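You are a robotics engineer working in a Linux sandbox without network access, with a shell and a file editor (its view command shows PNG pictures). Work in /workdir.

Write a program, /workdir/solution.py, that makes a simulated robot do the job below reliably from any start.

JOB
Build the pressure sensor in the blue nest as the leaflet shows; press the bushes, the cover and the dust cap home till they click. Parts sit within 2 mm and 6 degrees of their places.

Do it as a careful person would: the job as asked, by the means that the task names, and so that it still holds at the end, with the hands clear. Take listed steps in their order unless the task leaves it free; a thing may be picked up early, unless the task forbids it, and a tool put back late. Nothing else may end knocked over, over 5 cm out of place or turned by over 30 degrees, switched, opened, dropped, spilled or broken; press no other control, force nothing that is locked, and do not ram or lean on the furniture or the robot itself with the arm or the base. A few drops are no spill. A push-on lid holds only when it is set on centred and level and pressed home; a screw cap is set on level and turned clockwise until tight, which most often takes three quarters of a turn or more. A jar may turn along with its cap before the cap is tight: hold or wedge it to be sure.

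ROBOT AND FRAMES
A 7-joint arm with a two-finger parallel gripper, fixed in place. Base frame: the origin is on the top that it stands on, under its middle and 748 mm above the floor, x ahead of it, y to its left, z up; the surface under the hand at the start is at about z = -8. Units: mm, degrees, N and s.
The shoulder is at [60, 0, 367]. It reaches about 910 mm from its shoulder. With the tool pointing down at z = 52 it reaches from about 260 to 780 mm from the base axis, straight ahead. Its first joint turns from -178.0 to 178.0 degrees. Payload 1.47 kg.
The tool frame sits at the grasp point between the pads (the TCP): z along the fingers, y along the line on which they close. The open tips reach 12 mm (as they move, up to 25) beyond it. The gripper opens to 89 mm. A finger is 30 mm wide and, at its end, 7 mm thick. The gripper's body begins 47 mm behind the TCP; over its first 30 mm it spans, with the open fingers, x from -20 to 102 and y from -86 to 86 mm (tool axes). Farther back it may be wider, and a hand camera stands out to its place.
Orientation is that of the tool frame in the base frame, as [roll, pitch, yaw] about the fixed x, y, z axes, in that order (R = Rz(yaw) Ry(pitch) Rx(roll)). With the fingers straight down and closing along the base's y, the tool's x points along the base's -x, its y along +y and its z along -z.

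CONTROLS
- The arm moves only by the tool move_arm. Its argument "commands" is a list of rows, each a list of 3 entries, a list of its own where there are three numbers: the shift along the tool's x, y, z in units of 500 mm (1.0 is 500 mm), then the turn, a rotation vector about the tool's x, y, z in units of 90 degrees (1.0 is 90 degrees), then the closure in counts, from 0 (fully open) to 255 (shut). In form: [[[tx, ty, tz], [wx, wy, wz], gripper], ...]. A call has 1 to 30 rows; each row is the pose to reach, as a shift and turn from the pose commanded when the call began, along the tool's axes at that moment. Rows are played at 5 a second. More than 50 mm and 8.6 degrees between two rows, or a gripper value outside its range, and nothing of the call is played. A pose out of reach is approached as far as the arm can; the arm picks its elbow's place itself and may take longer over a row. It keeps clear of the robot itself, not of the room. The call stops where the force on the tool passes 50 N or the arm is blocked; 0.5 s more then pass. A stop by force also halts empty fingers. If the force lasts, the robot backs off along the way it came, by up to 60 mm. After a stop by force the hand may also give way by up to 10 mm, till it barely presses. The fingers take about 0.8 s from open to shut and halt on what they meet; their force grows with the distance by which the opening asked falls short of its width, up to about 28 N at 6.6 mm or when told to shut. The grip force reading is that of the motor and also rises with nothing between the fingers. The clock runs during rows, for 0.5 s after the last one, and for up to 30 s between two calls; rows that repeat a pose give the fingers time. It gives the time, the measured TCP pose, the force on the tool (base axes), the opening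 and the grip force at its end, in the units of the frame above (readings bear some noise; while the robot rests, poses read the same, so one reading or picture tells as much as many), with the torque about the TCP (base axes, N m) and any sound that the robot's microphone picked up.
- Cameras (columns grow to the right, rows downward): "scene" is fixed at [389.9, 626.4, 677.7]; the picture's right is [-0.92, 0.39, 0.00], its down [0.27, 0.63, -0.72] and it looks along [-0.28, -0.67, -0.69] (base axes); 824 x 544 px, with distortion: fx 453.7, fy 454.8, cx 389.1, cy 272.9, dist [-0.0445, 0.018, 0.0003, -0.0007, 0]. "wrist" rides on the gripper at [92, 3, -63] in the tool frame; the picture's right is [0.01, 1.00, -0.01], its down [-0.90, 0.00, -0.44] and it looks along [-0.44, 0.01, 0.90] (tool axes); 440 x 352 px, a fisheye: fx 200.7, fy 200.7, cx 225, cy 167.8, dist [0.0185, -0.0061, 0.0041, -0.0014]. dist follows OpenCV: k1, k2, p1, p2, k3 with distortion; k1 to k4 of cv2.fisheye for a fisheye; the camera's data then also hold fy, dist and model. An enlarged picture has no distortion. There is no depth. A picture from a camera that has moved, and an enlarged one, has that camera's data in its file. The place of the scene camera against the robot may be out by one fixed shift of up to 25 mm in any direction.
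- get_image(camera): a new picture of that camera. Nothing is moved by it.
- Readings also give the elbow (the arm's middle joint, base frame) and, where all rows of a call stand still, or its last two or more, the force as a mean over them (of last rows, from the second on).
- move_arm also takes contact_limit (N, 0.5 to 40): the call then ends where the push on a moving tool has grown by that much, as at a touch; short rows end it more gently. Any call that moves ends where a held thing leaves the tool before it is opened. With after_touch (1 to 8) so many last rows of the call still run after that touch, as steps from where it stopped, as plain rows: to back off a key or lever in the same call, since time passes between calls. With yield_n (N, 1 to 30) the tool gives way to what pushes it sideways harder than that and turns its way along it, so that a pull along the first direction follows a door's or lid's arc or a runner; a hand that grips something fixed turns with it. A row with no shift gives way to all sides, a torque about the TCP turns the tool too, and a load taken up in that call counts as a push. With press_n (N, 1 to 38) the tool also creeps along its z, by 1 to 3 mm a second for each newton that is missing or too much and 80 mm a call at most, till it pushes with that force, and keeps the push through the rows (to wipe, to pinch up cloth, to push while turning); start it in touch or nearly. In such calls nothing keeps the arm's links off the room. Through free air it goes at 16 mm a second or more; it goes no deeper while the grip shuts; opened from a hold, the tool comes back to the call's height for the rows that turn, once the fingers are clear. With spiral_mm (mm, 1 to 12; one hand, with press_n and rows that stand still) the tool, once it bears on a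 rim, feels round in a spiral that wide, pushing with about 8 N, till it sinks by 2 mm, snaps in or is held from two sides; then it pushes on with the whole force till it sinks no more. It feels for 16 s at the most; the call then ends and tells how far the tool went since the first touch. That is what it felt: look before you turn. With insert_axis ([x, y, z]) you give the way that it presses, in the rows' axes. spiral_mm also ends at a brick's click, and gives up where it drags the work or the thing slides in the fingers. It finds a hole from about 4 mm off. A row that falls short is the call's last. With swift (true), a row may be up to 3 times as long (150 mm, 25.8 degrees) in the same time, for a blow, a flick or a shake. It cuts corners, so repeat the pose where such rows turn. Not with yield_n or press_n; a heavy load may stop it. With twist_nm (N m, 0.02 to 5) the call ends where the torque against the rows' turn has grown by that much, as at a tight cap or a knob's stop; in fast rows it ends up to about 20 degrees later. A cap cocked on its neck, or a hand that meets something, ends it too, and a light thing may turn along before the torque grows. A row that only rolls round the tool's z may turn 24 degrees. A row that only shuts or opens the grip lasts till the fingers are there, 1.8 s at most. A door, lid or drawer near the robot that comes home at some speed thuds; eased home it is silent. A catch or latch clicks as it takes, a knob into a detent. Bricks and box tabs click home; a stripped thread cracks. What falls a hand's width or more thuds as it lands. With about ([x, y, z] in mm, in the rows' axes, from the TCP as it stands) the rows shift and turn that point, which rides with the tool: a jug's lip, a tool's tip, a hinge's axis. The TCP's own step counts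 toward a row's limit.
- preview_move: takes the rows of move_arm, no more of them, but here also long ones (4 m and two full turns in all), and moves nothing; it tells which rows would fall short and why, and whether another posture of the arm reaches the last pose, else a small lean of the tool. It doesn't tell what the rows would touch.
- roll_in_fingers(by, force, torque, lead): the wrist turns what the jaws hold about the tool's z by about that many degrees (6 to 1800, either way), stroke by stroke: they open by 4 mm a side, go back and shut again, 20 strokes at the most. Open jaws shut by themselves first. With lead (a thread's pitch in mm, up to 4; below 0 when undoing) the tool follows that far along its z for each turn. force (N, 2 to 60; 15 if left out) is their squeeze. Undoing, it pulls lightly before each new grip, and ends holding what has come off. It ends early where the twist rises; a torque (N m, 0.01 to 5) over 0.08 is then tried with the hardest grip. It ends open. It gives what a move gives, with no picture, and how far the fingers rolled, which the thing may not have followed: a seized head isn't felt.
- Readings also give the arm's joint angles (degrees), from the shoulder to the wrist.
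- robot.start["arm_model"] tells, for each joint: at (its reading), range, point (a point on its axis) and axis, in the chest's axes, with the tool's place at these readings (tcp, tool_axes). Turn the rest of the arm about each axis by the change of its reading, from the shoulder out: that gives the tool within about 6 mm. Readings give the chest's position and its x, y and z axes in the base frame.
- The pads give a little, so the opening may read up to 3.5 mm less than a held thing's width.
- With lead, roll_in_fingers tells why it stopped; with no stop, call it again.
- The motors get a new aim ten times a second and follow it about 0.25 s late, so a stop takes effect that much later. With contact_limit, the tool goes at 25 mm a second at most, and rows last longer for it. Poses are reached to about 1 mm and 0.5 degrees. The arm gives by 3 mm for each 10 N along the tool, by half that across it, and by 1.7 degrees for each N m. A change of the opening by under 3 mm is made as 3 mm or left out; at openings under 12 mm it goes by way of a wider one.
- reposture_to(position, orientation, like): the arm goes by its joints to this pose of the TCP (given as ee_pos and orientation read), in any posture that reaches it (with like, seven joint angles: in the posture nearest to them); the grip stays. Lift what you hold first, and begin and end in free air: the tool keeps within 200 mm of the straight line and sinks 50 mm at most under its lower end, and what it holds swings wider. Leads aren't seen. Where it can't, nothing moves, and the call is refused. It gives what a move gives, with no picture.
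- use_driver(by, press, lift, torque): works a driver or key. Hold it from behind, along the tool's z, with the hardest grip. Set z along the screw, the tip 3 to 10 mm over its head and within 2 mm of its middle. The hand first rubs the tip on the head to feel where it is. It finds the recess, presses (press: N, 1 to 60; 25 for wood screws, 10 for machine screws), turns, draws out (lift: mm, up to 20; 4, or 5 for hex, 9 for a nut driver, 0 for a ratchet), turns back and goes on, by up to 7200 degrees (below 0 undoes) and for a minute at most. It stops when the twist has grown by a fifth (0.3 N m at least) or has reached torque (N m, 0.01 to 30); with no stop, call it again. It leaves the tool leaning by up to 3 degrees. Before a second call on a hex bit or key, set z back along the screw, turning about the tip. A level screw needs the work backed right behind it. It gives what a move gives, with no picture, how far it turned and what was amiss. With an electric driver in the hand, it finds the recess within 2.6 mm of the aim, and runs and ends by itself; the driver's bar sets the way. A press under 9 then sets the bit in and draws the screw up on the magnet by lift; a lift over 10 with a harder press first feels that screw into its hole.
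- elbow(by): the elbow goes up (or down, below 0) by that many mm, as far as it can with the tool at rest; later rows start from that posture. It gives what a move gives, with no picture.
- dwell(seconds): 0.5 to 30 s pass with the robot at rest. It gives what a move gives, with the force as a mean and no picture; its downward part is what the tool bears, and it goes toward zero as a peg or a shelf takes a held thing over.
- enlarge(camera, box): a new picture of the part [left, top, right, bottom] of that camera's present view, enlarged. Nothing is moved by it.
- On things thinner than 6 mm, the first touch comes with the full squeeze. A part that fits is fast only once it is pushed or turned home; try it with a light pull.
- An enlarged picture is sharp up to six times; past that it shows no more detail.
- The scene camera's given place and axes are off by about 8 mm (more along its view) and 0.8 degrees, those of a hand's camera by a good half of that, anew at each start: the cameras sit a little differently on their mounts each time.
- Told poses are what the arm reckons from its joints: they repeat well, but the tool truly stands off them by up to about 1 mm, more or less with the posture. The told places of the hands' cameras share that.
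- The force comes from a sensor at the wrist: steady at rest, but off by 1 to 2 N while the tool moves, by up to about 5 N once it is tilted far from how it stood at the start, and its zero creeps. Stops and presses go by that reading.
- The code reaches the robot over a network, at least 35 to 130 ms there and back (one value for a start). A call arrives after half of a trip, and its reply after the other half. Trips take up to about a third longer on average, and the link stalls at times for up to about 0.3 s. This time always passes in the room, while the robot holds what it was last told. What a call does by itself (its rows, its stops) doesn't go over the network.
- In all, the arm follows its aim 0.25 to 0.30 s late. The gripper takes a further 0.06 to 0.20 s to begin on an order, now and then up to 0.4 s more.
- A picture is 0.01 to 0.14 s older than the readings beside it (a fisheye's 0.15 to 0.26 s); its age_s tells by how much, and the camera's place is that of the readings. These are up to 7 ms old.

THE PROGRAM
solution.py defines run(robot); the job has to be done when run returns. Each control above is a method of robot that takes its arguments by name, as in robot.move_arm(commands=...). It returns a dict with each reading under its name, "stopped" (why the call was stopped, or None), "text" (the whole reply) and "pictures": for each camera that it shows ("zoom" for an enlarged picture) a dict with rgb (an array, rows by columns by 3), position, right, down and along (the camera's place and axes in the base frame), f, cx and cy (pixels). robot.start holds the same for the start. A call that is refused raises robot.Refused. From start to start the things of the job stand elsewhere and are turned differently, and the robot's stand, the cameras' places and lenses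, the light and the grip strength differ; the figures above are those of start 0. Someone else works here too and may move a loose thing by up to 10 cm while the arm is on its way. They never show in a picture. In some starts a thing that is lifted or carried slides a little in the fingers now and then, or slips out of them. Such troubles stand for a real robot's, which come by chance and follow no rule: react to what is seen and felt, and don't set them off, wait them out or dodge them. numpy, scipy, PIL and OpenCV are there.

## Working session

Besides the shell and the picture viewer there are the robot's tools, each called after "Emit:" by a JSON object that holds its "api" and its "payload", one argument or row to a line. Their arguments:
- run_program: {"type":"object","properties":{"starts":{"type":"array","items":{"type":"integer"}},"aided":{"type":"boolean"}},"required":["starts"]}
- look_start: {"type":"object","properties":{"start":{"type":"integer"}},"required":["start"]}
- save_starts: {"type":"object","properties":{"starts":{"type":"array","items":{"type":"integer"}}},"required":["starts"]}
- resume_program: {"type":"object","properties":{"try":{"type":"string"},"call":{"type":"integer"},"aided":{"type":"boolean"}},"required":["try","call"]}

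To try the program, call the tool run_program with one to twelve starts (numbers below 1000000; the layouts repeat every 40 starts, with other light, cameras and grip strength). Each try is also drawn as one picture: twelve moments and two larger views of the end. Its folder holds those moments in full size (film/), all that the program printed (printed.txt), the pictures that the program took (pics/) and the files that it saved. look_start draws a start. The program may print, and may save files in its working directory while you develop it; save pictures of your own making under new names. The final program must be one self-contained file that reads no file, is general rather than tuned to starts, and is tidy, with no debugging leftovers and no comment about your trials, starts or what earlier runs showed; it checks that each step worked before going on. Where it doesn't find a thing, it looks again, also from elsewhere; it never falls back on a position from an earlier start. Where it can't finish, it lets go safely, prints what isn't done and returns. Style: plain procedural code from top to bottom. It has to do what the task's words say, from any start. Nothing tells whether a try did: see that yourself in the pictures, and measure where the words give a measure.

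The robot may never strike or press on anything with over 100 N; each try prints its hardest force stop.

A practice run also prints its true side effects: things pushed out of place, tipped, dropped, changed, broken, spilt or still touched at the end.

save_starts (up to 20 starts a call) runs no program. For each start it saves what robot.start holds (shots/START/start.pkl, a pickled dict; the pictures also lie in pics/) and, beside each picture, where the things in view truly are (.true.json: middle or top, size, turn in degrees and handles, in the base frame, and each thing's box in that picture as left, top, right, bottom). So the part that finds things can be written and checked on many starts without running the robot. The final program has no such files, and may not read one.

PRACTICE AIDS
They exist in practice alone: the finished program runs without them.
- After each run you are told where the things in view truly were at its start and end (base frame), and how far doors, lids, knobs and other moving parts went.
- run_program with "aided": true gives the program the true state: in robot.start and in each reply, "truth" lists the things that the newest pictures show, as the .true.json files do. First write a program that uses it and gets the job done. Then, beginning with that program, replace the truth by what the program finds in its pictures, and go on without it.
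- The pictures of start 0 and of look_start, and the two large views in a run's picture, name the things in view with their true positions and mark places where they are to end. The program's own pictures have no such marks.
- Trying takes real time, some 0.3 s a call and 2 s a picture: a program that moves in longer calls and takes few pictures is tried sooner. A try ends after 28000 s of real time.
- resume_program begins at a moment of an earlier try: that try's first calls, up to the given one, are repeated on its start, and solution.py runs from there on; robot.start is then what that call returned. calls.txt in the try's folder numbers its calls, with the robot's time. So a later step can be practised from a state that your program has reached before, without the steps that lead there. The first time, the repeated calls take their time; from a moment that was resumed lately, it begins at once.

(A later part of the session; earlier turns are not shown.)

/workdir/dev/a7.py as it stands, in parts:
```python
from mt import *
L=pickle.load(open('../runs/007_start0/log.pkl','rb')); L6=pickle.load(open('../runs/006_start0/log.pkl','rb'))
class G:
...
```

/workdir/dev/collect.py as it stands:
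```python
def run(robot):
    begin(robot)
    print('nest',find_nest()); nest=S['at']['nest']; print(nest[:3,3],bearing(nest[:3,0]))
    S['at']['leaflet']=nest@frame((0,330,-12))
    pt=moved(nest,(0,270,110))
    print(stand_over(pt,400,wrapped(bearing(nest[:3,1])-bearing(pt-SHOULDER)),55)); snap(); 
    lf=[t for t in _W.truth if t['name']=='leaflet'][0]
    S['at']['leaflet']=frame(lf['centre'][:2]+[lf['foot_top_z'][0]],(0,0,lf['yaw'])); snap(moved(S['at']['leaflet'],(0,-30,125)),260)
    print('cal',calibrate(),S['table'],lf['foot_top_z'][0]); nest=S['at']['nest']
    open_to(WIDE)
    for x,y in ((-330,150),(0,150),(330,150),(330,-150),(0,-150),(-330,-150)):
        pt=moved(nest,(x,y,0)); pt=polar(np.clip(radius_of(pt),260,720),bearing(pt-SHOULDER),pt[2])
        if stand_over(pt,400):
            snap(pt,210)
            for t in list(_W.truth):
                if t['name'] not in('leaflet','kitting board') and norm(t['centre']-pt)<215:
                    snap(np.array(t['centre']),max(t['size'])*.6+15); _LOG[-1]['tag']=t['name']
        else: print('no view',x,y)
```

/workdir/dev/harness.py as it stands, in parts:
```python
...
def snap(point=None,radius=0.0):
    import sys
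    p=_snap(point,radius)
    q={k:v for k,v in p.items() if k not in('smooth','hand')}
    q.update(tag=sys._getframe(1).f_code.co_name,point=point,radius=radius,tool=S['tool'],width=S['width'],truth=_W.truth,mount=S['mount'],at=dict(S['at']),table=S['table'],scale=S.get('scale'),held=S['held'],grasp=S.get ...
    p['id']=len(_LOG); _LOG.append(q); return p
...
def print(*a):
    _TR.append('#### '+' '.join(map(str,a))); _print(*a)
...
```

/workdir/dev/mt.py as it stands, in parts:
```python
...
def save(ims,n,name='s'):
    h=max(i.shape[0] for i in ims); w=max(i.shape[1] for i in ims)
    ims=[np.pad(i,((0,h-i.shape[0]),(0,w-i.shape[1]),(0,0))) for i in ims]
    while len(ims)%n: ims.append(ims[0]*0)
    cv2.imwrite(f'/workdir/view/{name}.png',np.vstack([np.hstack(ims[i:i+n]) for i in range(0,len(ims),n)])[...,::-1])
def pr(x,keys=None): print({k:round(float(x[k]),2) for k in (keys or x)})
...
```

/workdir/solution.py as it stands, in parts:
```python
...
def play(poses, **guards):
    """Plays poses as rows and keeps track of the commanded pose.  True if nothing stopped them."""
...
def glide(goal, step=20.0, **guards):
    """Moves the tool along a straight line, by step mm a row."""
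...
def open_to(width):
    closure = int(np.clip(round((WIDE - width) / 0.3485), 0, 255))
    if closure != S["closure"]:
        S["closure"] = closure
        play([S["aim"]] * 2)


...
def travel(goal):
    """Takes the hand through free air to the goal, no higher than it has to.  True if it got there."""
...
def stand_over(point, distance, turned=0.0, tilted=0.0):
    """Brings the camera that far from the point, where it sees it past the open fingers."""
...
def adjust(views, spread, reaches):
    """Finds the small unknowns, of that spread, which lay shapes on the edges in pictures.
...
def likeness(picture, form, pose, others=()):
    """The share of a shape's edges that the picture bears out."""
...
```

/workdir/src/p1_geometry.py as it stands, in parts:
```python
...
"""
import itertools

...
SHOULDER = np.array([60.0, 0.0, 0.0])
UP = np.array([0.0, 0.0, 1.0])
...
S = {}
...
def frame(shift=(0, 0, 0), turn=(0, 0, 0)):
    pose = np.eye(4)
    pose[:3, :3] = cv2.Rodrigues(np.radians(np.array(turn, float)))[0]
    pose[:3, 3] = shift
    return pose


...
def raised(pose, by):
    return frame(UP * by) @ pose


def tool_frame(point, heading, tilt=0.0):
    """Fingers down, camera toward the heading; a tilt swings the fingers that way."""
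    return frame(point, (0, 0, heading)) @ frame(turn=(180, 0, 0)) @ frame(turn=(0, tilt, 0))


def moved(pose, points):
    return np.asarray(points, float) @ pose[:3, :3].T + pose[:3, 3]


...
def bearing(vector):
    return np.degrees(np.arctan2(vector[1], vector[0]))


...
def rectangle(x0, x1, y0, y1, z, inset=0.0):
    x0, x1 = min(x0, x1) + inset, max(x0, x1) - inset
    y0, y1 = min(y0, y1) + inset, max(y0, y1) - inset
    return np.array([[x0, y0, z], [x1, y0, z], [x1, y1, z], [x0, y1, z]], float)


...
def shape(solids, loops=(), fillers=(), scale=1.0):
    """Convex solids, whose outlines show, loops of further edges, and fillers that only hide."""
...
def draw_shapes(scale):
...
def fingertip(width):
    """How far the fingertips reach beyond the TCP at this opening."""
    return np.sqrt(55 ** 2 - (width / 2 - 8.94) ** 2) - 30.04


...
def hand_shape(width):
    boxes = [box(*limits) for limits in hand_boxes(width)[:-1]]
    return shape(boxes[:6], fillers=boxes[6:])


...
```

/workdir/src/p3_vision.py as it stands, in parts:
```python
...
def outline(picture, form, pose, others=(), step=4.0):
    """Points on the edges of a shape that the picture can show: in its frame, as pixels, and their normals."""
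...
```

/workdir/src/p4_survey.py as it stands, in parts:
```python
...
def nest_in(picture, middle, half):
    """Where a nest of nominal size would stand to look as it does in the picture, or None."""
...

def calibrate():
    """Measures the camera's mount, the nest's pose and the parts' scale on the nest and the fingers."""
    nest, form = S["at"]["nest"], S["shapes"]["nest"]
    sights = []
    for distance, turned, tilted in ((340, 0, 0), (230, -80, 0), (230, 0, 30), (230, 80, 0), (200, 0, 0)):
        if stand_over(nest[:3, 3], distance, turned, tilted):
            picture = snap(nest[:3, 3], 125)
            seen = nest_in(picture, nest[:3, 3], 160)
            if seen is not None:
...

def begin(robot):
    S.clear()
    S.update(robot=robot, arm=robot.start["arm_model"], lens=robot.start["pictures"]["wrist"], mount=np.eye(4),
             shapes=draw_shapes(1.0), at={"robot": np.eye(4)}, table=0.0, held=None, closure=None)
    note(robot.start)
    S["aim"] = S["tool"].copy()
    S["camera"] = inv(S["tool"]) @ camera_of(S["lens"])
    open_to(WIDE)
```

Emit:
{"api": "run_program", "payload": {
  "starts": [3,22,20],
  "aided": true
}}

```text
start 3: the program ran to its end; ended at 58 s after 59 calls; force stops 0; side effects: none; picture: runs/012_start3/film.png
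truly, at the start (base frame, mm): open housing middle [333.0, 357.0, 6.0], turned 43.0 degrees; contact block middle [451.0, 376.0, 3.0], turned 143.0 degrees; circuit board middle [561.0, 387.0, 1.0], turned 166.0 degrees; gel ring middle [572.0, 209.0, 13.0], turned -7.0 degrees; cover gasket middle [667.0, 273.0, 11.0], turned -19.0 degrees; stem seal middle [624.0, 202.0, 11.0], turned -5.0 degrees; stem cover middle [171.0, 224.0, 17.0], turned -96.0 degrees; flanged bush middle [621.0, 35.0, 2.0], turned -76.0 degrees; flanged bush middle [792.0, 189.0, 2.0], turned -27.0 degrees; dust cap middle [561.0, 53.0, 1.0], turned -175.0 degrees
truly, at the end (base frame, mm): open housing middle [333.0, 357.0, 6.0], turned 43.0 degrees; contact block middle [451.0, 376.0, 3.0], turned 143.0 degrees; circuit board middle [561.0, 387.0, 1.0], turned 166.0 degrees; gel ring middle [572.0, 209.0, 13.0], turned -7.0 degrees; cover gasket middle [667.0, 273.0, 11.0], turned -19.0 degrees; stem seal middle [624.0, 202.0, 11.0], turned -5.0 degrees; stem cover middle [171.0, 224.0, 17.0], turned -96.0 degrees; flanged bush middle [621.0, 35.0, 2.0], turned -76.0 degrees; flanged bush middle [792.0, 189.0, 2.0], turned -27.0 degrees; dust cap middle [561.0, 53.0, 1.0], turned -175.0 degrees
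nest True
[346.01127136 239.09019848   8.        ] -1.107779997616402
True
CAL [ -3.11   4.72  -3.44  -1.39   0.49  -0.24 -10.69   1.34  10.8    0.34
   0.02] [ -3.903   7.477  -1.777  -0.522   0.645  -0.498 -11.385   1.627   2.461
   0.703   0.058] [0.85, 0.81, 0.34, 0.86, 0.87]
cal False -2.23734076979113 -7.0
real 50 cpu 2

start 22: the program ran to its end; ended at 62 s after 65 calls; force stops 0; side effects: none; picture: runs/012_start22/film.png
truly, at the start (base frame, mm): open housing middle [350.0, 91.0, 4.0], turned 126.0 degrees; contact block middle [441.0, -108.0, 0.0], turned -5.0 degrees; circuit board middle [118.0, -336.0, -1.0], turned -81.0 degrees; gel ring middle [299.0, -383.0, 10.0], turned -105.0 degrees; cover gasket middle [349.0, -481.0, 8.0], turned 72.0 degrees; stem seal middle [287.0, -431.0, 8.0], turned -100.0 degrees; stem cover middle [437.0, 290.0, 14.0], turned -3.0 degrees; flanged bush middle [381.0, -131.0, 0.0], turned 21.0 degrees; flanged bush middle [292.0, -597.0, 0.0], turned -11.0 degrees; dust cap middle [351.0, -432.0, 7.0], turned -122.0 degrees; kitting board middle [341.0, -391.0, 0.0], turned -105.0 degrees; leaflet middle [601.0, -196.0, 124.0], turned -85.0 degrees
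truly, at the end (base frame, mm): open housing middle [350.0, 91.0, 4.0], turned 126.0 degrees; contact block middle [441.0, -108.0, 0.0], turned -5.0 degrees; circuit board middle [118.0, -336.0, -1.0], turned -81.0 degrees; gel ring middle [299.0, -383.0, 10.0], turned -105.0 degrees; cover gasket middle [349.0, -481.0, 8.0], turned 72.0 degrees; stem seal middle [287.0, -431.0, 8.0], turned -100.0 degrees; stem cover middle [437.0, 290.0, 14.0], turned -3.0 degrees; flanged bush middle [381.0, -131.0, 0.0], turned 21.0 degrees; flanged bush middle [292.0, -597.0, 0.0], turned -11.0 degrees; dust cap middle [351.0, -432.0, 7.0], turned -122.0 degrees
nest True
[ 260.47131226 -104.42085904    8.        ] -87.69993195123881
   REFUSED reposture_to it found no way there; nothing moved [ 307. -102.  351.] [-48. -84.   2. 178.  41.  59. -62.]
True
   REFUSED reposture_to it found no way there; nothing moved [ 254. -101.  272.] [-27. -53.  -0. 167.   0.  66.   0.]
CAL [-0.31  1.07 -1.57 -0.38  0.07 -0.26 -1.82  0.14  4.8   0.25  0.01] [-8.600e-02 -3.157e+00  8.577e+00  3.600e-02 -9.100e-02  7.200e-02
 -1.720e+00 -3.660e-01 -4.800e+00 -9.100e-02  1.000e-03] [0.86, 0.82, 0.81, 0.86, 0.83]
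cal True -8.812406488492105 -9.0
   REFUSED reposture_to it found no way there; nothing moved [ 173. -244.  335.] [-65. -42.  -0. 151.  -0.  71.   0.]
   REFUSED reposture_to it found no way there; nothing moved [ 149. -192.  331.] [-65. -69.  -0. 165.  -0.  74.   0.]
real 53 cpu 2

start 20: the program ran to its end; ended at 50 s after 67 calls; force stops 0; side effects: none; picture: runs/012_start20/film.png
truly, at the start (base frame, mm): open housing middle [166.0, 763.0, 10.0], turned -94.0 degrees; contact block middle [116.0, 303.0, 15.0], turned 15.0 degrees; circuit board middle [217.0, 340.0, 13.0], turned -79.0 degrees; gel ring middle [168.0, 201.0, 17.0], turned -67.0 degrees; cover gasket middle [267.0, 162.0, 15.0], turned 114.0 degrees; stem seal middle [188.0, 154.0, 15.0], turned -67.0 degrees; stem cover middle [336.0, 565.0, 21.0], turned -75.0 degrees; flanged bush middle [125.0, 622.0, 6.0], turned -50.0 degrees; flanged bush middle [444.0, 323.0, 6.0], turned 111.0 degrees; dust cap middle [60.0, 232.0, 6.0], turned -98.0 degrees; kitting board middle [207.0, 220.0, 7.0], turned -67.0 degrees
truly, at the end (base frame, mm): open housing middle [166.0, 763.0, 10.0], turned -94.0 degrees; contact block middle [116.0, 303.0, 15.0], turned 15.0 degrees; circuit board middle [217.0, 340.0, 13.0], turned -79.0 degrees; cover gasket middle [267.0, 162.0, 15.0], turned 114.0 degrees; stem cover middle [336.0, 565.0, 21.0], turned -75.0 degrees; flanged bush middle [125.0, 622.0, 6.0], turned -50.0 degrees; dust cap middle [60.0, 232.0, 6.0], turned -98.0 degrees
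nest True
[202.88916462 515.45993482   8.        ] -86.10999308059964
True
CAL [-0.03  3.6  -5.83 -0.65  0.33  0.32  4.77 -1.64  7.1  -0.13  0.01] [-0.564  3.873 -1.766 -0.175  0.5    0.039  4.701 -1.543  2.725  0.224
  0.011] [0.86, 0.87, 0.8, 0.86, 0.84]
cal True -1.401728089521761 -2.0
real 50 cpu 2
```

```bash
cd /workdir && cat > dev/off.py <<'E'
import glob,pickle,sys,time
exec(''.join(open(f).read() for f in sorted(glob.glob('/workdir/src/p*.py'))))
np.set_printoptions(suppress=True,precision=2,linewidth=200)
def load(run):
    d=pickle.load(open(run+'/log.pkl','rb')); S.clear(); S.update(d['S']); S['shapes']=draw_shapes(S.get('scale',1.0))
    for i,p in enumerate(d['pics']): p['id']=i
    return d['pics']
def prep(p):
    p['hand']=(hand_shape(p['width']),p['tool']); p['smooth']=cv2.GaussianBlur(np.sqrt(p["rgb"].astype(np.float32)/255),(0,0),0.8); return p
def over(p,things,k=1,text='',gam=.8,others=None):
    im=cv2.resize((255*(p['rgb']/255)**gam).astype(np.uint8),None,fx=k,fy=k,interpolation=cv2.INTER_CUBIC if k>=1 else cv2.INTER_AREA)
    for n,(f,M) in enumerate(things):
        _,u,_=outline(p,f,M,[t for j,t in enumerate(things) if j!=n] if others is None else others,3/k)
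        u=((u+.5)*k-.5).round().astype(int); im[u[:,1],u[:,0]]=(255,0,255)
    cv2.putText(im,text,(3,13),0,.42,(255,0,0),1); return im
def save(ims,n,name='s'):
    h=max(i.shape[0] for i in ims); w=max(i.shape[1] for i in ims)
    ims=[np.pad(i,((0,h-i.shape[0]),(0,w-i.shape[1]),(0,0))) for i in ims]
    while len(ims)%n: ims.append(ims[0]*0)
    cv2.imwrite(f'/workdir/view/{name}.png',np.vstack([np.hstack(ims[i:i+n]) for i in range(0,len(ims),n)])[...,::-1])
def runs(*pre): return sorted(sum([glob.glob('/workdir/runs/%s*'%p) for p in pre],[]),key=lambda r:(int(r.split('start')[-1])%40,r))
NM={'open housing':'housing','flanged bush':'bush','contact block':'block','circuit board':'board','gel ring':'ring','cover gasket':'gasket','stem cover':'cover','stem seal':'seal','dust cap':'cap'}
def true_pose(t):
    M=frame(t['centre'][:2]+[t['foot_top_z'][0]],(0,0,t['yaw']))
    return M@frame((0,13*S['scale'],0)) if t['name']=='open housing' else M
E
cat > dev/c1.py <<'E'
exec(open('/workdir/dev/off.py').read())
ims=[]
for r in runs('012'):
    P=load(r); print([p['tag'] for p in P][:14])
    V=[prep(p) for p in P if p['tag']=='calibrate']
    ims+=[p['rgb'] for p in P if p['tag']=='run'][:2]
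    ims+=[over(V[2],[(S['shapes']['nest'],S['at']['nest'])]),over(V[-1],[V[-1]['hand']],gam=.6)]
save(ims,4)
E
python dev/c1.py; sed -n 1,14p runs/012_start22/trace.txt | cut -c1-200
```

```text
['find_nest', 'nest_in', 'nest_in', 'run', 'run', 'calibrate', 'calibrate', 'calibrate', 'calibrate', 'calibrate', 'calibrate', 'run', 'run', 'open housing']
['find_nest', 'find_nest', 'nest_in', 'nest_in', 'run', 'run', 'calibrate', 'calibrate', 'calibrate', 'calibrate', 'calibrate', 'calibrate', 'run', 'open housing']
['find_nest', 'nest_in', 'nest_in', 'run', 'run', 'calibrate', 'calibrate', 'calibrate', 'calibrate', 'calibrate', 'calibrate', 'run', 'open housing', 'stem cover']
1 1.0 mov [227.3, -309.9, 271.8] [-180.0, 0.0, 180.0] F[0.1, 0.0, 0.0] w88.8 g0.0 j[-68, -19, 6, 146, 2, 53, 116]   
2 4.1 rep [384.8, 57.8, 340.6] [-179.8, -0.1, 10.2] F[-0.2, -0.3, -0.1] w88.8 g0.0 j[10, -28, 0, 141, 0, 67, 0]   
3 5.0 mov [385.0, 57.3, 340.5] [-179.8, 0.0, 10.0] F[-0.2, -0.3, -0.1] w88.8 g0.1 j[10, -28, 0, 141, 0, 67, 0]   
#### nest True
#### [ 260.47131226 -104.42085904    8.        ] -87.69993195123881
####    REFUSED reposture_to it found no way there; nothing moved [ 307. -102.  351.] [-48. -84.   2. 178.  41.  59. -62.]
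7 9.1 rep [309.8, -232.8, 309.0] [-179.7, -54.9, 31.9] F[-0.4, 0.0, 0.0] w88.8 g0.1 j[-74, -14, -1, 146, 53, 78, -133]   
8 9.9 mov [310.4, -232.2, 308.7] [-179.6, -54.9, 31.8] F[-0.3, -0.1, 0.1] w88.8 g0.1 j[-73, -14, -1, 146, 53, 78, -133]   
#### True
####    REFUSED reposture_to it found no way there; nothing moved [ 254. -101.  272.] [-27. -53.  -0. 167.   0.  66.   0.]
11 13.8 rep [294.5, -122.0, 269.8] [-179.9, 10.1, -27.5] F[-0.2, -0.5, 0.0] w88.8 g0.1 j[-28, -29, 0, 152, 0, 67, 0]   
12 14.7 mov [294.4, -122.0, 269.7] [-179.9, 10.1, -27.5] F[-0.2, -0.5, 0.0] w88.8 g0.0 j[-28, -29, 0, 152, 0, 67, 0]   
14 17.6 rep [270.4, -72.2, 165.2] [-179.9, 0.2, -107.5] F[0.3, -0.2, 0.3] w88.8 g0.2 j[-20, -34, 1, 177, 1, 37, 88]   
15 18.5 mov [270.9, -72.2, 165.6] [-179.8, 0.2, -107.4] F[0.3, -0.2, 0.2] w88.8 g0.1 j[-20, -34, 1, 177, 1, 37, 88]   
```

View /workdir/view/s.png

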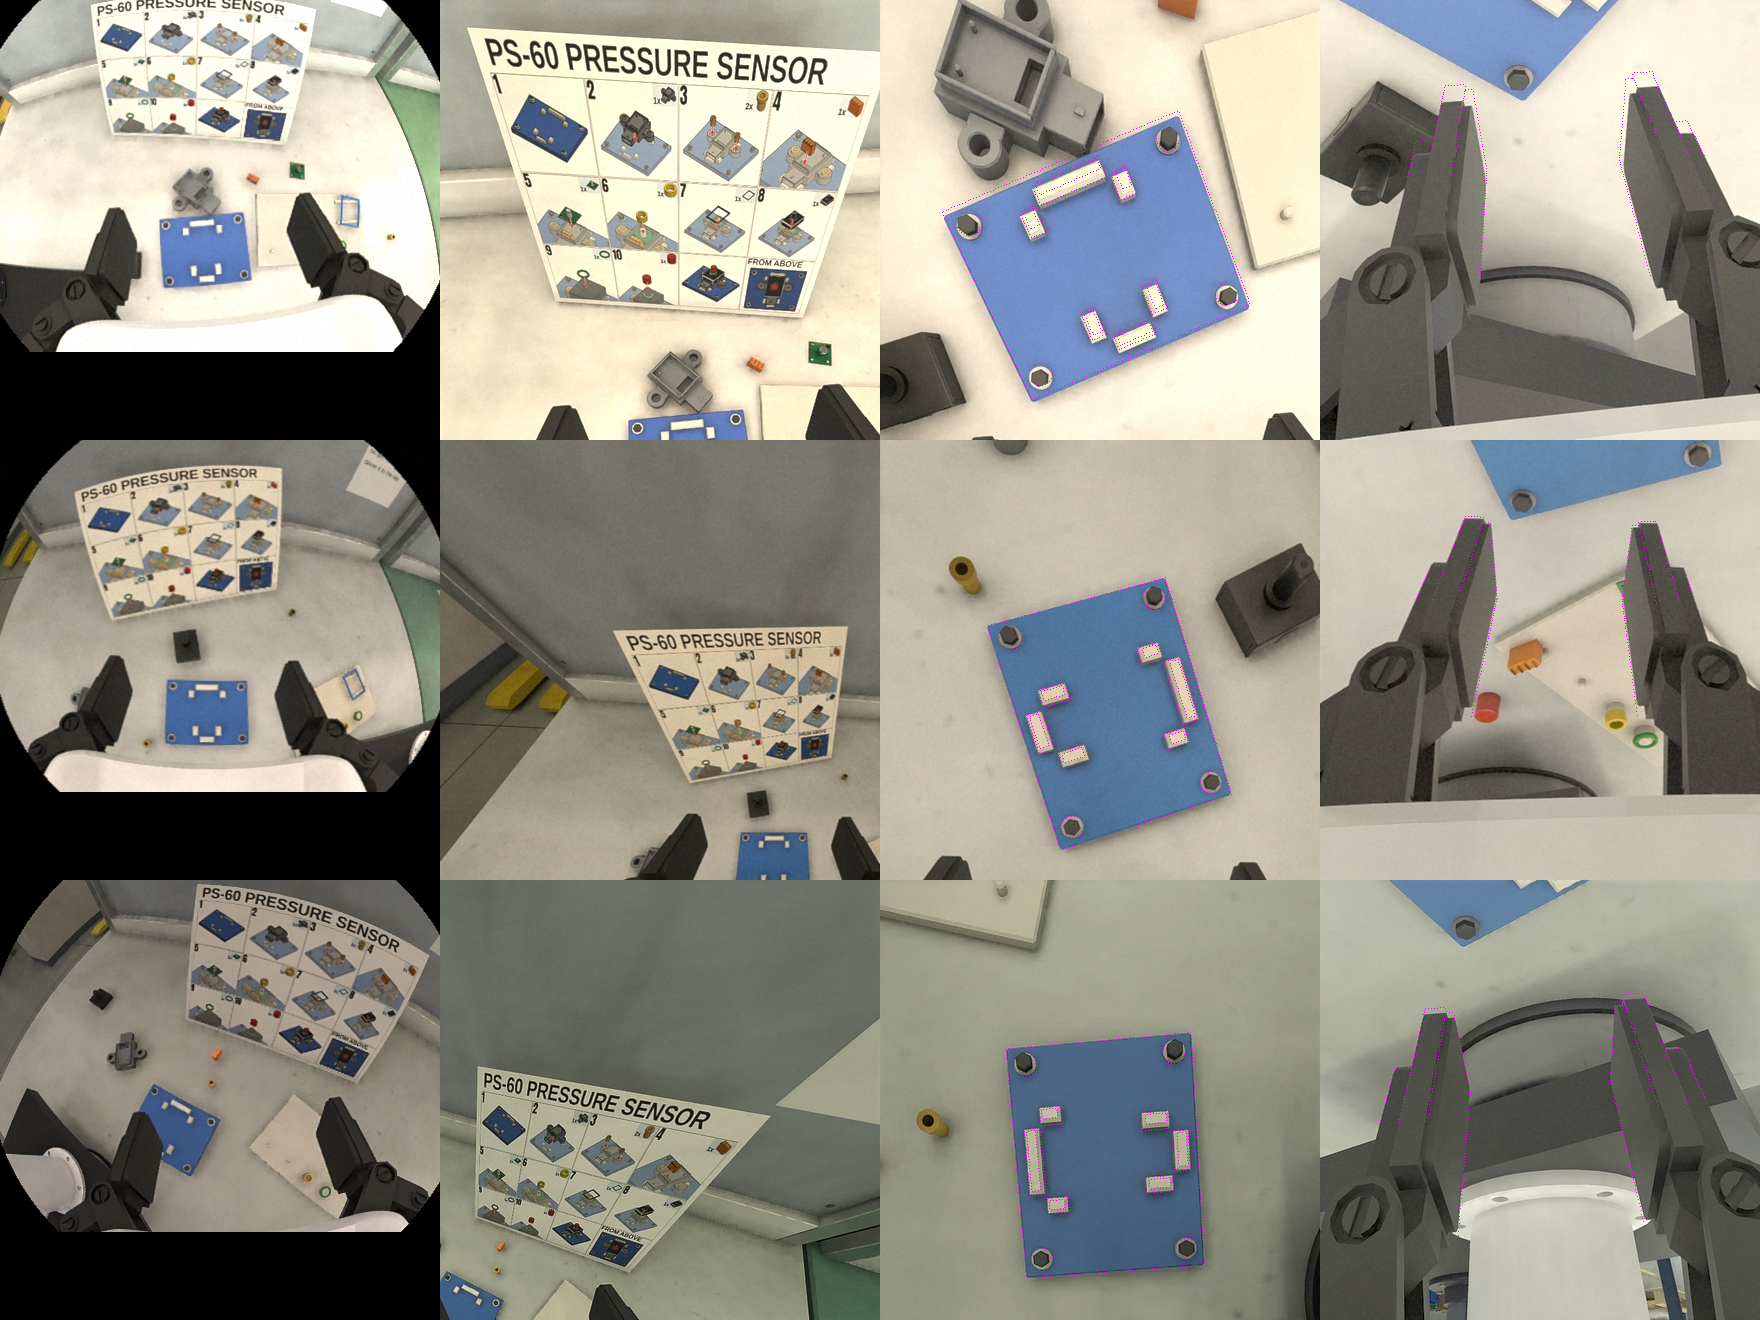

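```bash
cd /workdir/dev && python a7.py; python a6.py
```

```text
{'px': 116.3, 'py': 295.85, 'pz': -8.2, 'yaw': 3.15, 'h': 15.71, 'ca': 15.93, 'cy': -58.06, 'c0': 0.08, 'c1': 15.46, 'eh': 13.0, 'hr': 6.19, 'pinx': 12.01, 'piny': 18.0, 'pr': 1.42, 'ph': 24.9, 'pc': 0.71, 'wi': 18.86, 'wo': 20.86, 'vo': 27.86, 'vi': 25.87, 'wh': 24.63, 'wc': -0.02, 'ka': 12.41, 'k0': -24.36, 'k1': -13.6, 'kh': 19.7}
88.8 {'dz': -0.5, 'dy': 0.33, 'a': 15.37, 't1': 2.05, 'z1': -0.06, 'c': 1.16, 'a2': 16.99, 't2': 6.1, 'c2': 2.69, 'a3': 7.65, 't3': 13.78, 'z3': 10.36, 'ox': 0.32, 'oy': -0.18}
46.8 {'dz': 0.27, 'dy': 0.08, 'a': 15.22, 't1': 2.06, 'z1': 1.14, 'c': 2.95, 'a2': 15.58, 't2': 6.88, 'c2': 2.51, 'a3': 7.49, 't3': 13.86, 'z3': 11.35, 'ox': 0.83, 'oy': -0.12}
46.8 {'dz': 0.31, 'dy': 0.06, 'a': 15.09, 't1': 2.15, 'z1': 1.26, 'c': 2.77, 'a2': 15.55, 't2': 6.92, 'c2': 2.56, 'a3': 7.5, 't3': 13.87, 'z3': 11.4, 'ox': 0.85, 'oy': -0.15}
32.8 {'dz': -0.61, 'dy': 0.2, 'a': 14.61, 't1': 0.09, 'z1': -0.23, 'c': 1.74, 'a2': 14.73, 't2': 7.25, 'c2': -0.55, 'a3': 7.73, 't3': 14.13, 'z3': 9.67, 'ox': -0.43, 'oy': -0.22}
22.8 {'dz': -0.25, 'dy': 0.24, 'a': 15.41, 't1': -0.34, 'z1': -0.01, 'c': 2.02, 'a2': 15.79, 't2': 6.87, 'c2': 1.63, 'a3': 7.75, 't3': 13.84, 'z3': 10.54, 'ox': 0.22, 'oy': -0.15}
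12.0 {'dz': -0.76, 'dy': 0.05, 'a': 14.45, 't1': 0.1, 'z1': -0.61, 'c': 1.52, 'a2': 14.59, 't2': 7.09, 'c2': -1.12, 'a3': 7.89, 't3': 14.08, 'z3': 9.39, 'ox': -0.66, 'oy': -0.33}
open housing 10 e rms 0.21
{'px': 116.23, 'py': 295.88, 'pz': -8.81, 'yaw': 3.15, 'a': 26.86, 'b': 34.37, 'h': 17.45, 'ca': 17.09, 'cy': -62.57, 'c0': 0.15, 'c1': 16.94, 'ex': 43.18, 'ey': -0.05, 'er': 13.94, 'eh': 14.24, 'ew': 11.95, 'hr': 6.67, 'pinx': 13.82, 'piny': 20.53, 'pr': 0.23, 'ph': 24.66, 'wi': 20.29, 'wo': 22.59, 'vo': 30.11, 'vi': 27.72, 'wh': 26.78, 'wc': 0.09, 'ka': 13.5, 'k0': -26.0, 'k1': -14.5, 'kh': 17.0}
stem cover 9 e rms 0.2
{'px': 62.15, 'py': 381.95, 'pz': -8.3, 'yaw': -79.87, 'a': 26.87, 'b': 34.4, 'h': 20.05, 'c': 0.92, 'sy': 0.01, 'r1': 12.87, 'h1': 24.35, 'r': 8.04, 'h2': 49.47, 'c2': 1.28, 'r3': 2.71}
circuit board 9 e rms 0.41
{'px': 376.99, 'py': 357.77, 'pz': -8.83, 'yaw': 43.5, 'a': 18.75, 'b': 19.28, 'h': 1.61, 'k0': -16.2, 'k1': -9.72, 'k2': -16.19, 'k3': -10.79, 'kh': 2.53, 'l0': 10.81, 'l1': 15.11, 'l2': -15.09, 'l3': -12.45, 'lh': 2.74, 'sy': 0.01, 'r': 6.5, 'h2': 15.76, 'c2': 1.11, 'hx': 13.01, 'hy': 12.98, 'hr': 2.18, 'pp': 4.3, 'pw': 1.36, 'p0': -18.72, 'p1': -13.93}
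contact block 9 e rms 0.17
{'px': 437.27, 'py': 52.67, 'pz': -8.19, 'yaw': 15.28, 'a': 12.91, 'b': 5.39, 'h': 18.3, 'c': 0.88, 'pp': 6.46, 'pw': 0.92, 'p0': 3.82, 'h2': 19.85}
flanged bush 8 e rms 0.39
{'px': 615.14, 'py': 125.43, 'pz': -7.24, 'yaw': -4.79, 'r': 6.32, 'c': 1.07, 'h1': 14.14, 'R': 8.52, 'h': 18.48, 'ri': 4.4}
dust cap 8 e rms 0.25
{'px': 626.83, 'py': 58.52, 'pz': -8.85, 'yaw': -2.26, 'r': 10.97, 'h': 17.39, 'c': 1.06}
gel ring 8 e rms 0.25
{'px': 576.2, 'py': 176.74, 'pz': 7.55, 'yaw': 4.42, 'r': 10.2, 'ri': 6.85, 'h': 8.66}
stem seal 8 e rms 0.14
{'px': 629.94, 'py': 180.51, 'pz': 7.91, 'yaw': -0.43, 'R': 10.52, 'r': 2.32}
cover gasket 8 e rms 0.18
{'px': 651.69, 'py': 260.59, 'pz': 7.59, 'yaw': 3.36, 'wi': 23.07, 'wo': 26.98, 'vi': 30.63, 'vo': 34.54, 'h': 4.44, 'c': 0.61}
```

```bash
cd /workdir && python - <<'E'
s=open('src/p4_survey.py').read()
a=s.index('def calibrate'); b=s.index('def begin')
s=s[:a]+'''def fit_mount(pictures):
    """Finds the camera's mount, the nest's pose and the parts' scale from views of the nest."""
    nest, form, marks = S["at"]["nest"], S["shapes"]["nest"], rectangle(-60, 60, -60, 60, 0)
    sights = [(picture, nest_in(picture, nest[:3, 3], 160)) for picture in pictures]
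    sights = [(picture, seen) for picture, seen in sights if seen is not None]
    if len(sights) < 4:
        return False

    def nest_pose(x):
        return nest @ frame(x[6:9], (0, 0, x[9]))

    def misses(x):
        return np.ravel([moved(p["told"] @ frame(x[:3], x[3:6]), moved(inv(p["told"]) @ seen, marks) * (1 + x[10]))
                         - moved(nest_pose(x), marks * (1 + x[10])) for p, seen in sights])

    def as_told(told, change):
        x = rough + change
        return told @ inv(frame(x[:3], x[3:6])) @ inv(told) @ nest_pose(x) @ np.diag([1 + x[10]] * 3 + [1])

    rough = least_squares(misses, np.zeros(11), loss="soft_l1").x
    views = [(p, form, functools.partial(as_told, p["told"]), [p["hand"]]) for p, _ in sights]
    fine = rough + adjust(views, [3] * 3 + [1] * 3 + [3] * 3 + [1, 0.02], (6, 4, 3, 2, 2))
    S.update(mount=frame(fine[:3], fine[3:6]), scale=1 + fine[10], shapes=draw_shapes(1 + fine[10]))
    S["at"]["nest"] = nest_pose(fine)
    print("CAL", (fine - rough).round(2), fine.round(3), [round(likeness(p, S["shapes"]["nest"], S["at"]["nest"]), 2) for p, _ in sights])  # DEV
    return all(likeness(p, S["shapes"]["nest"], S["at"]["nest"]) > 0.4 for p, _ in sights)


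def calibrate():
    """Looks at the nest from several sides, then ties the heights seen to the fingertips by a touch on it."""
    middle = S["at"]["nest"][:3, 3]
    S.update(mount=np.eye(4), shapes=draw_shapes(1.0))
    views = ((230, 0, 35), (340, 0, 0), (230, -90, 0), (230, 90, 0), (190, 0, 0))
    if not fit_mount([snap(middle, 125) for view in views if stand_over(middle, *view)]):
        return False
    middle = S["at"]["nest"][:3, 3]
    S["table"] = middle[2] - 12 * S["scale"]
    touch = tool_frame(middle + UP * fingertip(0), bearing(middle - SHOULDER))
    open_to(0)
    if not travel(raised(touch, 25)) or not glide(raised(touch, 5)) or glide(raised(touch, -6), 1, contact_limit=2.5):
        return False
    play([S["aim"]] * 6, press_n=4)
    error = S["tool"][2, 3] - touch[2, 3]
    print("TOUCH", round(error, 2))  # DEV
    glide(raised(touch, 40))
    S["mount"] = inv(S["camera"]) @ frame(-UP * error) @ S["camera"] @ S["mount"]
    S["at"]["nest"] = raised(S["at"]["nest"], error)
    S["table"] += error
    return True


'''+s[b:]
open('src/p4_survey.py','w').write(s)
E
sed -i 's/^import itertools/import functools\nimport itertools/' src/p1_geometry.py
sed -i 's/^_LOG=\[\]/_LOG=[]; np.set_printoptions(suppress=True,linewidth=220)/' dev/harness.py
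sed -i "s/,55)); snap(); /,60)); snap(); /; s/(0,-30,125)),260)/(0,-30,125)),230)/; s/(0,270,110)/(0,270,130)/" dev/collect.py
cat src/p[1-4]*.py dev/collect.py dev/harness.py > solution.py
```

```text
(no output)
```

Emit:
{"api": "run_program", "payload": {
  "starts": [43,62,60],
  "aided": true
}}

```text
start 43: the program ran to its end; ended at 62 s after 66 calls; force stops 0; side effects: none; picture: runs/013_start43/film.png
truly, at the start (base frame, mm): open housing middle [333.0, 357.0, 6.0], turned 43.0 degrees; contact block middle [451.0, 376.0, 3.0], turned 143.0 degrees; circuit board middle [561.0, 387.0, 1.0], turned 166.0 degrees; gel ring middle [572.0, 209.0, 13.0], turned -7.0 degrees; cover gasket middle [667.0, 273.0, 11.0], turned -19.0 degrees; stem seal middle [624.0, 202.0, 11.0], turned -5.0 degrees; stem cover middle [171.0, 224.0, 17.0], turned -96.0 degrees; flanged bush middle [621.0, 35.0, 2.0], turned -76.0 degrees; flanged bush middle [792.0, 189.0, 2.0], turned -27.0 degrees; dust cap middle [561.0, 53.0, 1.0], turned -175.0 degrees; kitting board middle [575.0, 253.0, 2.0], turned -7.0 degrees
truly, at the end (base frame, mm): open housing middle [333.0, 357.0, 6.0], turned 43.0 degrees; contact block middle [451.0, 376.0, 3.0], turned 143.0 degrees; circuit board middle [561.0, 387.0, 1.0], turned 166.0 degrees; gel ring middle [572.0, 209.0, 13.0], turned -7.0 degrees; cover gasket middle [667.0, 273.0, 11.0], turned -19.0 degrees; stem seal middle [624.0, 202.0, 11.0], turned -5.0 degrees; stem cover middle [171.0, 224.0, 17.0], turned -96.0 degrees; flanged bush middle [621.0, 35.0, 2.0], turned -76.0 degrees; flanged bush middle [792.0, 189.0, 2.0], turned -27.0 degrees; dust cap middle [561.0, 53.0, 1.0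], turned -175.0 degrees
nest True
[334.09756604 244.72142195   8.        ] -0.7526827111160038
True
CAL [ 0.36  0.07 -0.04  0.04  0.03 -0.41  0.02  0.03 -0.14  0.37  0.  ] [ 7.11   0.045 -0.911  0.065 -0.014 -0.505 -0.116 -3.74  -3.393  0.475  0.06 ] [0.92, 0.88, 0.9, 0.89, 0.88]
TOUCH 0.66
cal True -7.45217626943953 -7.0
   REFUSED reposture_to it found no way there; nothing moved [-118.  266.  321.] [123. -21.   0. 137.   0.  74.   2.]
   REFUSED reposture_to it found no way there; nothing moved [-146.  312.  306.] [123.  -1.   0. 119.   1.  81.   1.]
real 55 cpu 2

start 62: the program ran to its end; ended at 72 s after 68 calls; force stops 0; side effects: none; picture: runs/013_start62/film.png
truly, at the start (base frame, mm): open housing middle [350.0, 91.0, 4.0], turned 126.0 degrees; contact block middle [441.0, -108.0, 0.0], turned -5.0 degrees; circuit board middle [118.0, -336.0, -1.0], turned -81.0 degrees; gel ring middle [299.0, -383.0, 10.0], turned -105.0 degrees; cover gasket middle [349.0, -481.0, 8.0], turned 72.0 degrees; stem seal middle [287.0, -431.0, 8.0], turned -100.0 degrees; stem cover middle [437.0, 290.0, 14.0], turned -3.0 degrees; flanged bush middle [381.0, -131.0, 0.0], turned 21.0 degrees; flanged bush middle [292.0, -597.0, 0.0], turned -11.0 degrees; dust cap middle [351.0, -432.0, 7.0], turned -122.0 degrees; kitting board middle [341.0, -391.0, 0.0], turned -105.0 degrees; leaflet middle [601.0, -196.0, 124.0], turned -85.0 degrees
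truly, at the end (base frame, mm): open housing middle [350.0, 91.0, 4.0], turned 126.0 degrees; contact block middle [441.0, -108.0, 0.0], turned -5.0 degrees; circuit board middle [118.0, -336.0, -1.0], turned -81.0 degrees; gel ring middle [299.0, -383.0, 10.0], turned -105.0 degrees; cover gasket middle [349.0, -481.0, 8.0], turned 72.0 degrees; stem cover middle [437.0, 290.0, 14.0], turned -3.0 degrees; flanged bush middle [381.0, -131.0, 0.0], turned 21.0 degrees; flanged bush middle [292.0, -597.0, 0.0], turned -11.0 degrees; dust cap middle [351.0, -432.0, 7.0], turned -122.0 degrees
nest True
[ 253.83024718 -106.39688033    8.        ] -87.7482801209117
True
   REFUSED reposture_to it found no way there; nothing moved [246. -97. 273.] [-27. -56.   0. 168.  -0.  68.   1.]
CAL [ 0.16  0.05  0.31  0.03 -0.05  0.09  0.04 -0.02 -0.2  -0.1  -0.  ] [ 0.1   -2.174 -3.538  0.543 -0.498 -0.034 -3.55   5.459 -4.666 -0.193  0.002] [0.81, 0.85, 0.81, 0.86, 0.89]
TOUCH 0.14
cal True -8.547369755738023 -9.0
   REFUSED reposture_to it found no way there; nothing moved [ 172. -234.  324.] [-64. -44.   0. 154.  -0.  70.   1.]
   REFUSED reposture_to it found no way there; nothing moved [ 149. -183.  319.] [-64. -72.  -0. 168.  -0.  74.   2.]
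real 61 cpu 2

start 60: the program ran to its end; ended at 68 s after 71 calls; force stops 0; side effects: none; picture: runs/013_start60/film.png
truly, at the start (base frame, mm): open housing middle [166.0, 763.0, 10.0], turned -94.0 degrees; contact block middle [116.0, 303.0, 15.0], turned 15.0 degrees; circuit board middle [217.0, 340.0, 13.0], turned -79.0 degrees; gel ring middle [168.0, 201.0, 17.0], turned -67.0 degrees; cover gasket middle [267.0, 162.0, 15.0], turned 114.0 degrees; stem seal middle [188.0, 154.0, 15.0], turned -67.0 degrees; stem cover middle [336.0, 565.0, 21.0], turned -75.0 degrees; flanged bush middle [125.0, 622.0, 6.0], turned -50.0 degrees; flanged bush middle [444.0, 323.0, 6.0], turned 111.0 degrees; dust cap middle [60.0, 232.0, 6.0], turned -98.0 degrees; kitting board middle [207.0, 220.0, 7.0], turned -67.0 degrees
truly, at the end (base frame, mm): open housing middle [166.0, 763.0, 10.0], turned -94.0 degrees; contact block middle [116.0, 303.0, 15.0], turned 15.0 degrees; circuit board middle [217.0, 340.0, 13.0], turned -79.0 degrees; gel ring middle [168.0, 201.0, 17.0], turned -67.0 degrees; cover gasket middle [267.0, 162.0, 15.0], turned 114.0 degrees; stem seal middle [188.0, 154.0, 15.0], turned -67.0 degrees; stem cover middle [336.0, 565.0, 21.0], turned -75.0 degrees; flanged bush middle [125.0, 622.0, 6.0], turned -50.0 degrees; flanged bush middle [444.0, 323.0, 6.0], turned 111.0 degrees; dust cap middle [60.0, 232.0, 6.0], turned -98.0 degrees
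nest True
[203.27957163 509.93535956   8.        ] -85.54182436174641
True
CAL [ 0.28  0.57  1.17  0.23 -0.06 -0.03 -0.06  0.01 -0.27 -0.01 -0.  ] [-1.31   3.385  4.866  0.773 -0.371  0.179  0.205 -1.685  2.324 -0.326  0.017] [0.79, 0.86, 0.86, 0.85, 0.83]
TOUCH -0.45
cal True -2.3335359463395253 -2.0
real 69 cpu 2
```

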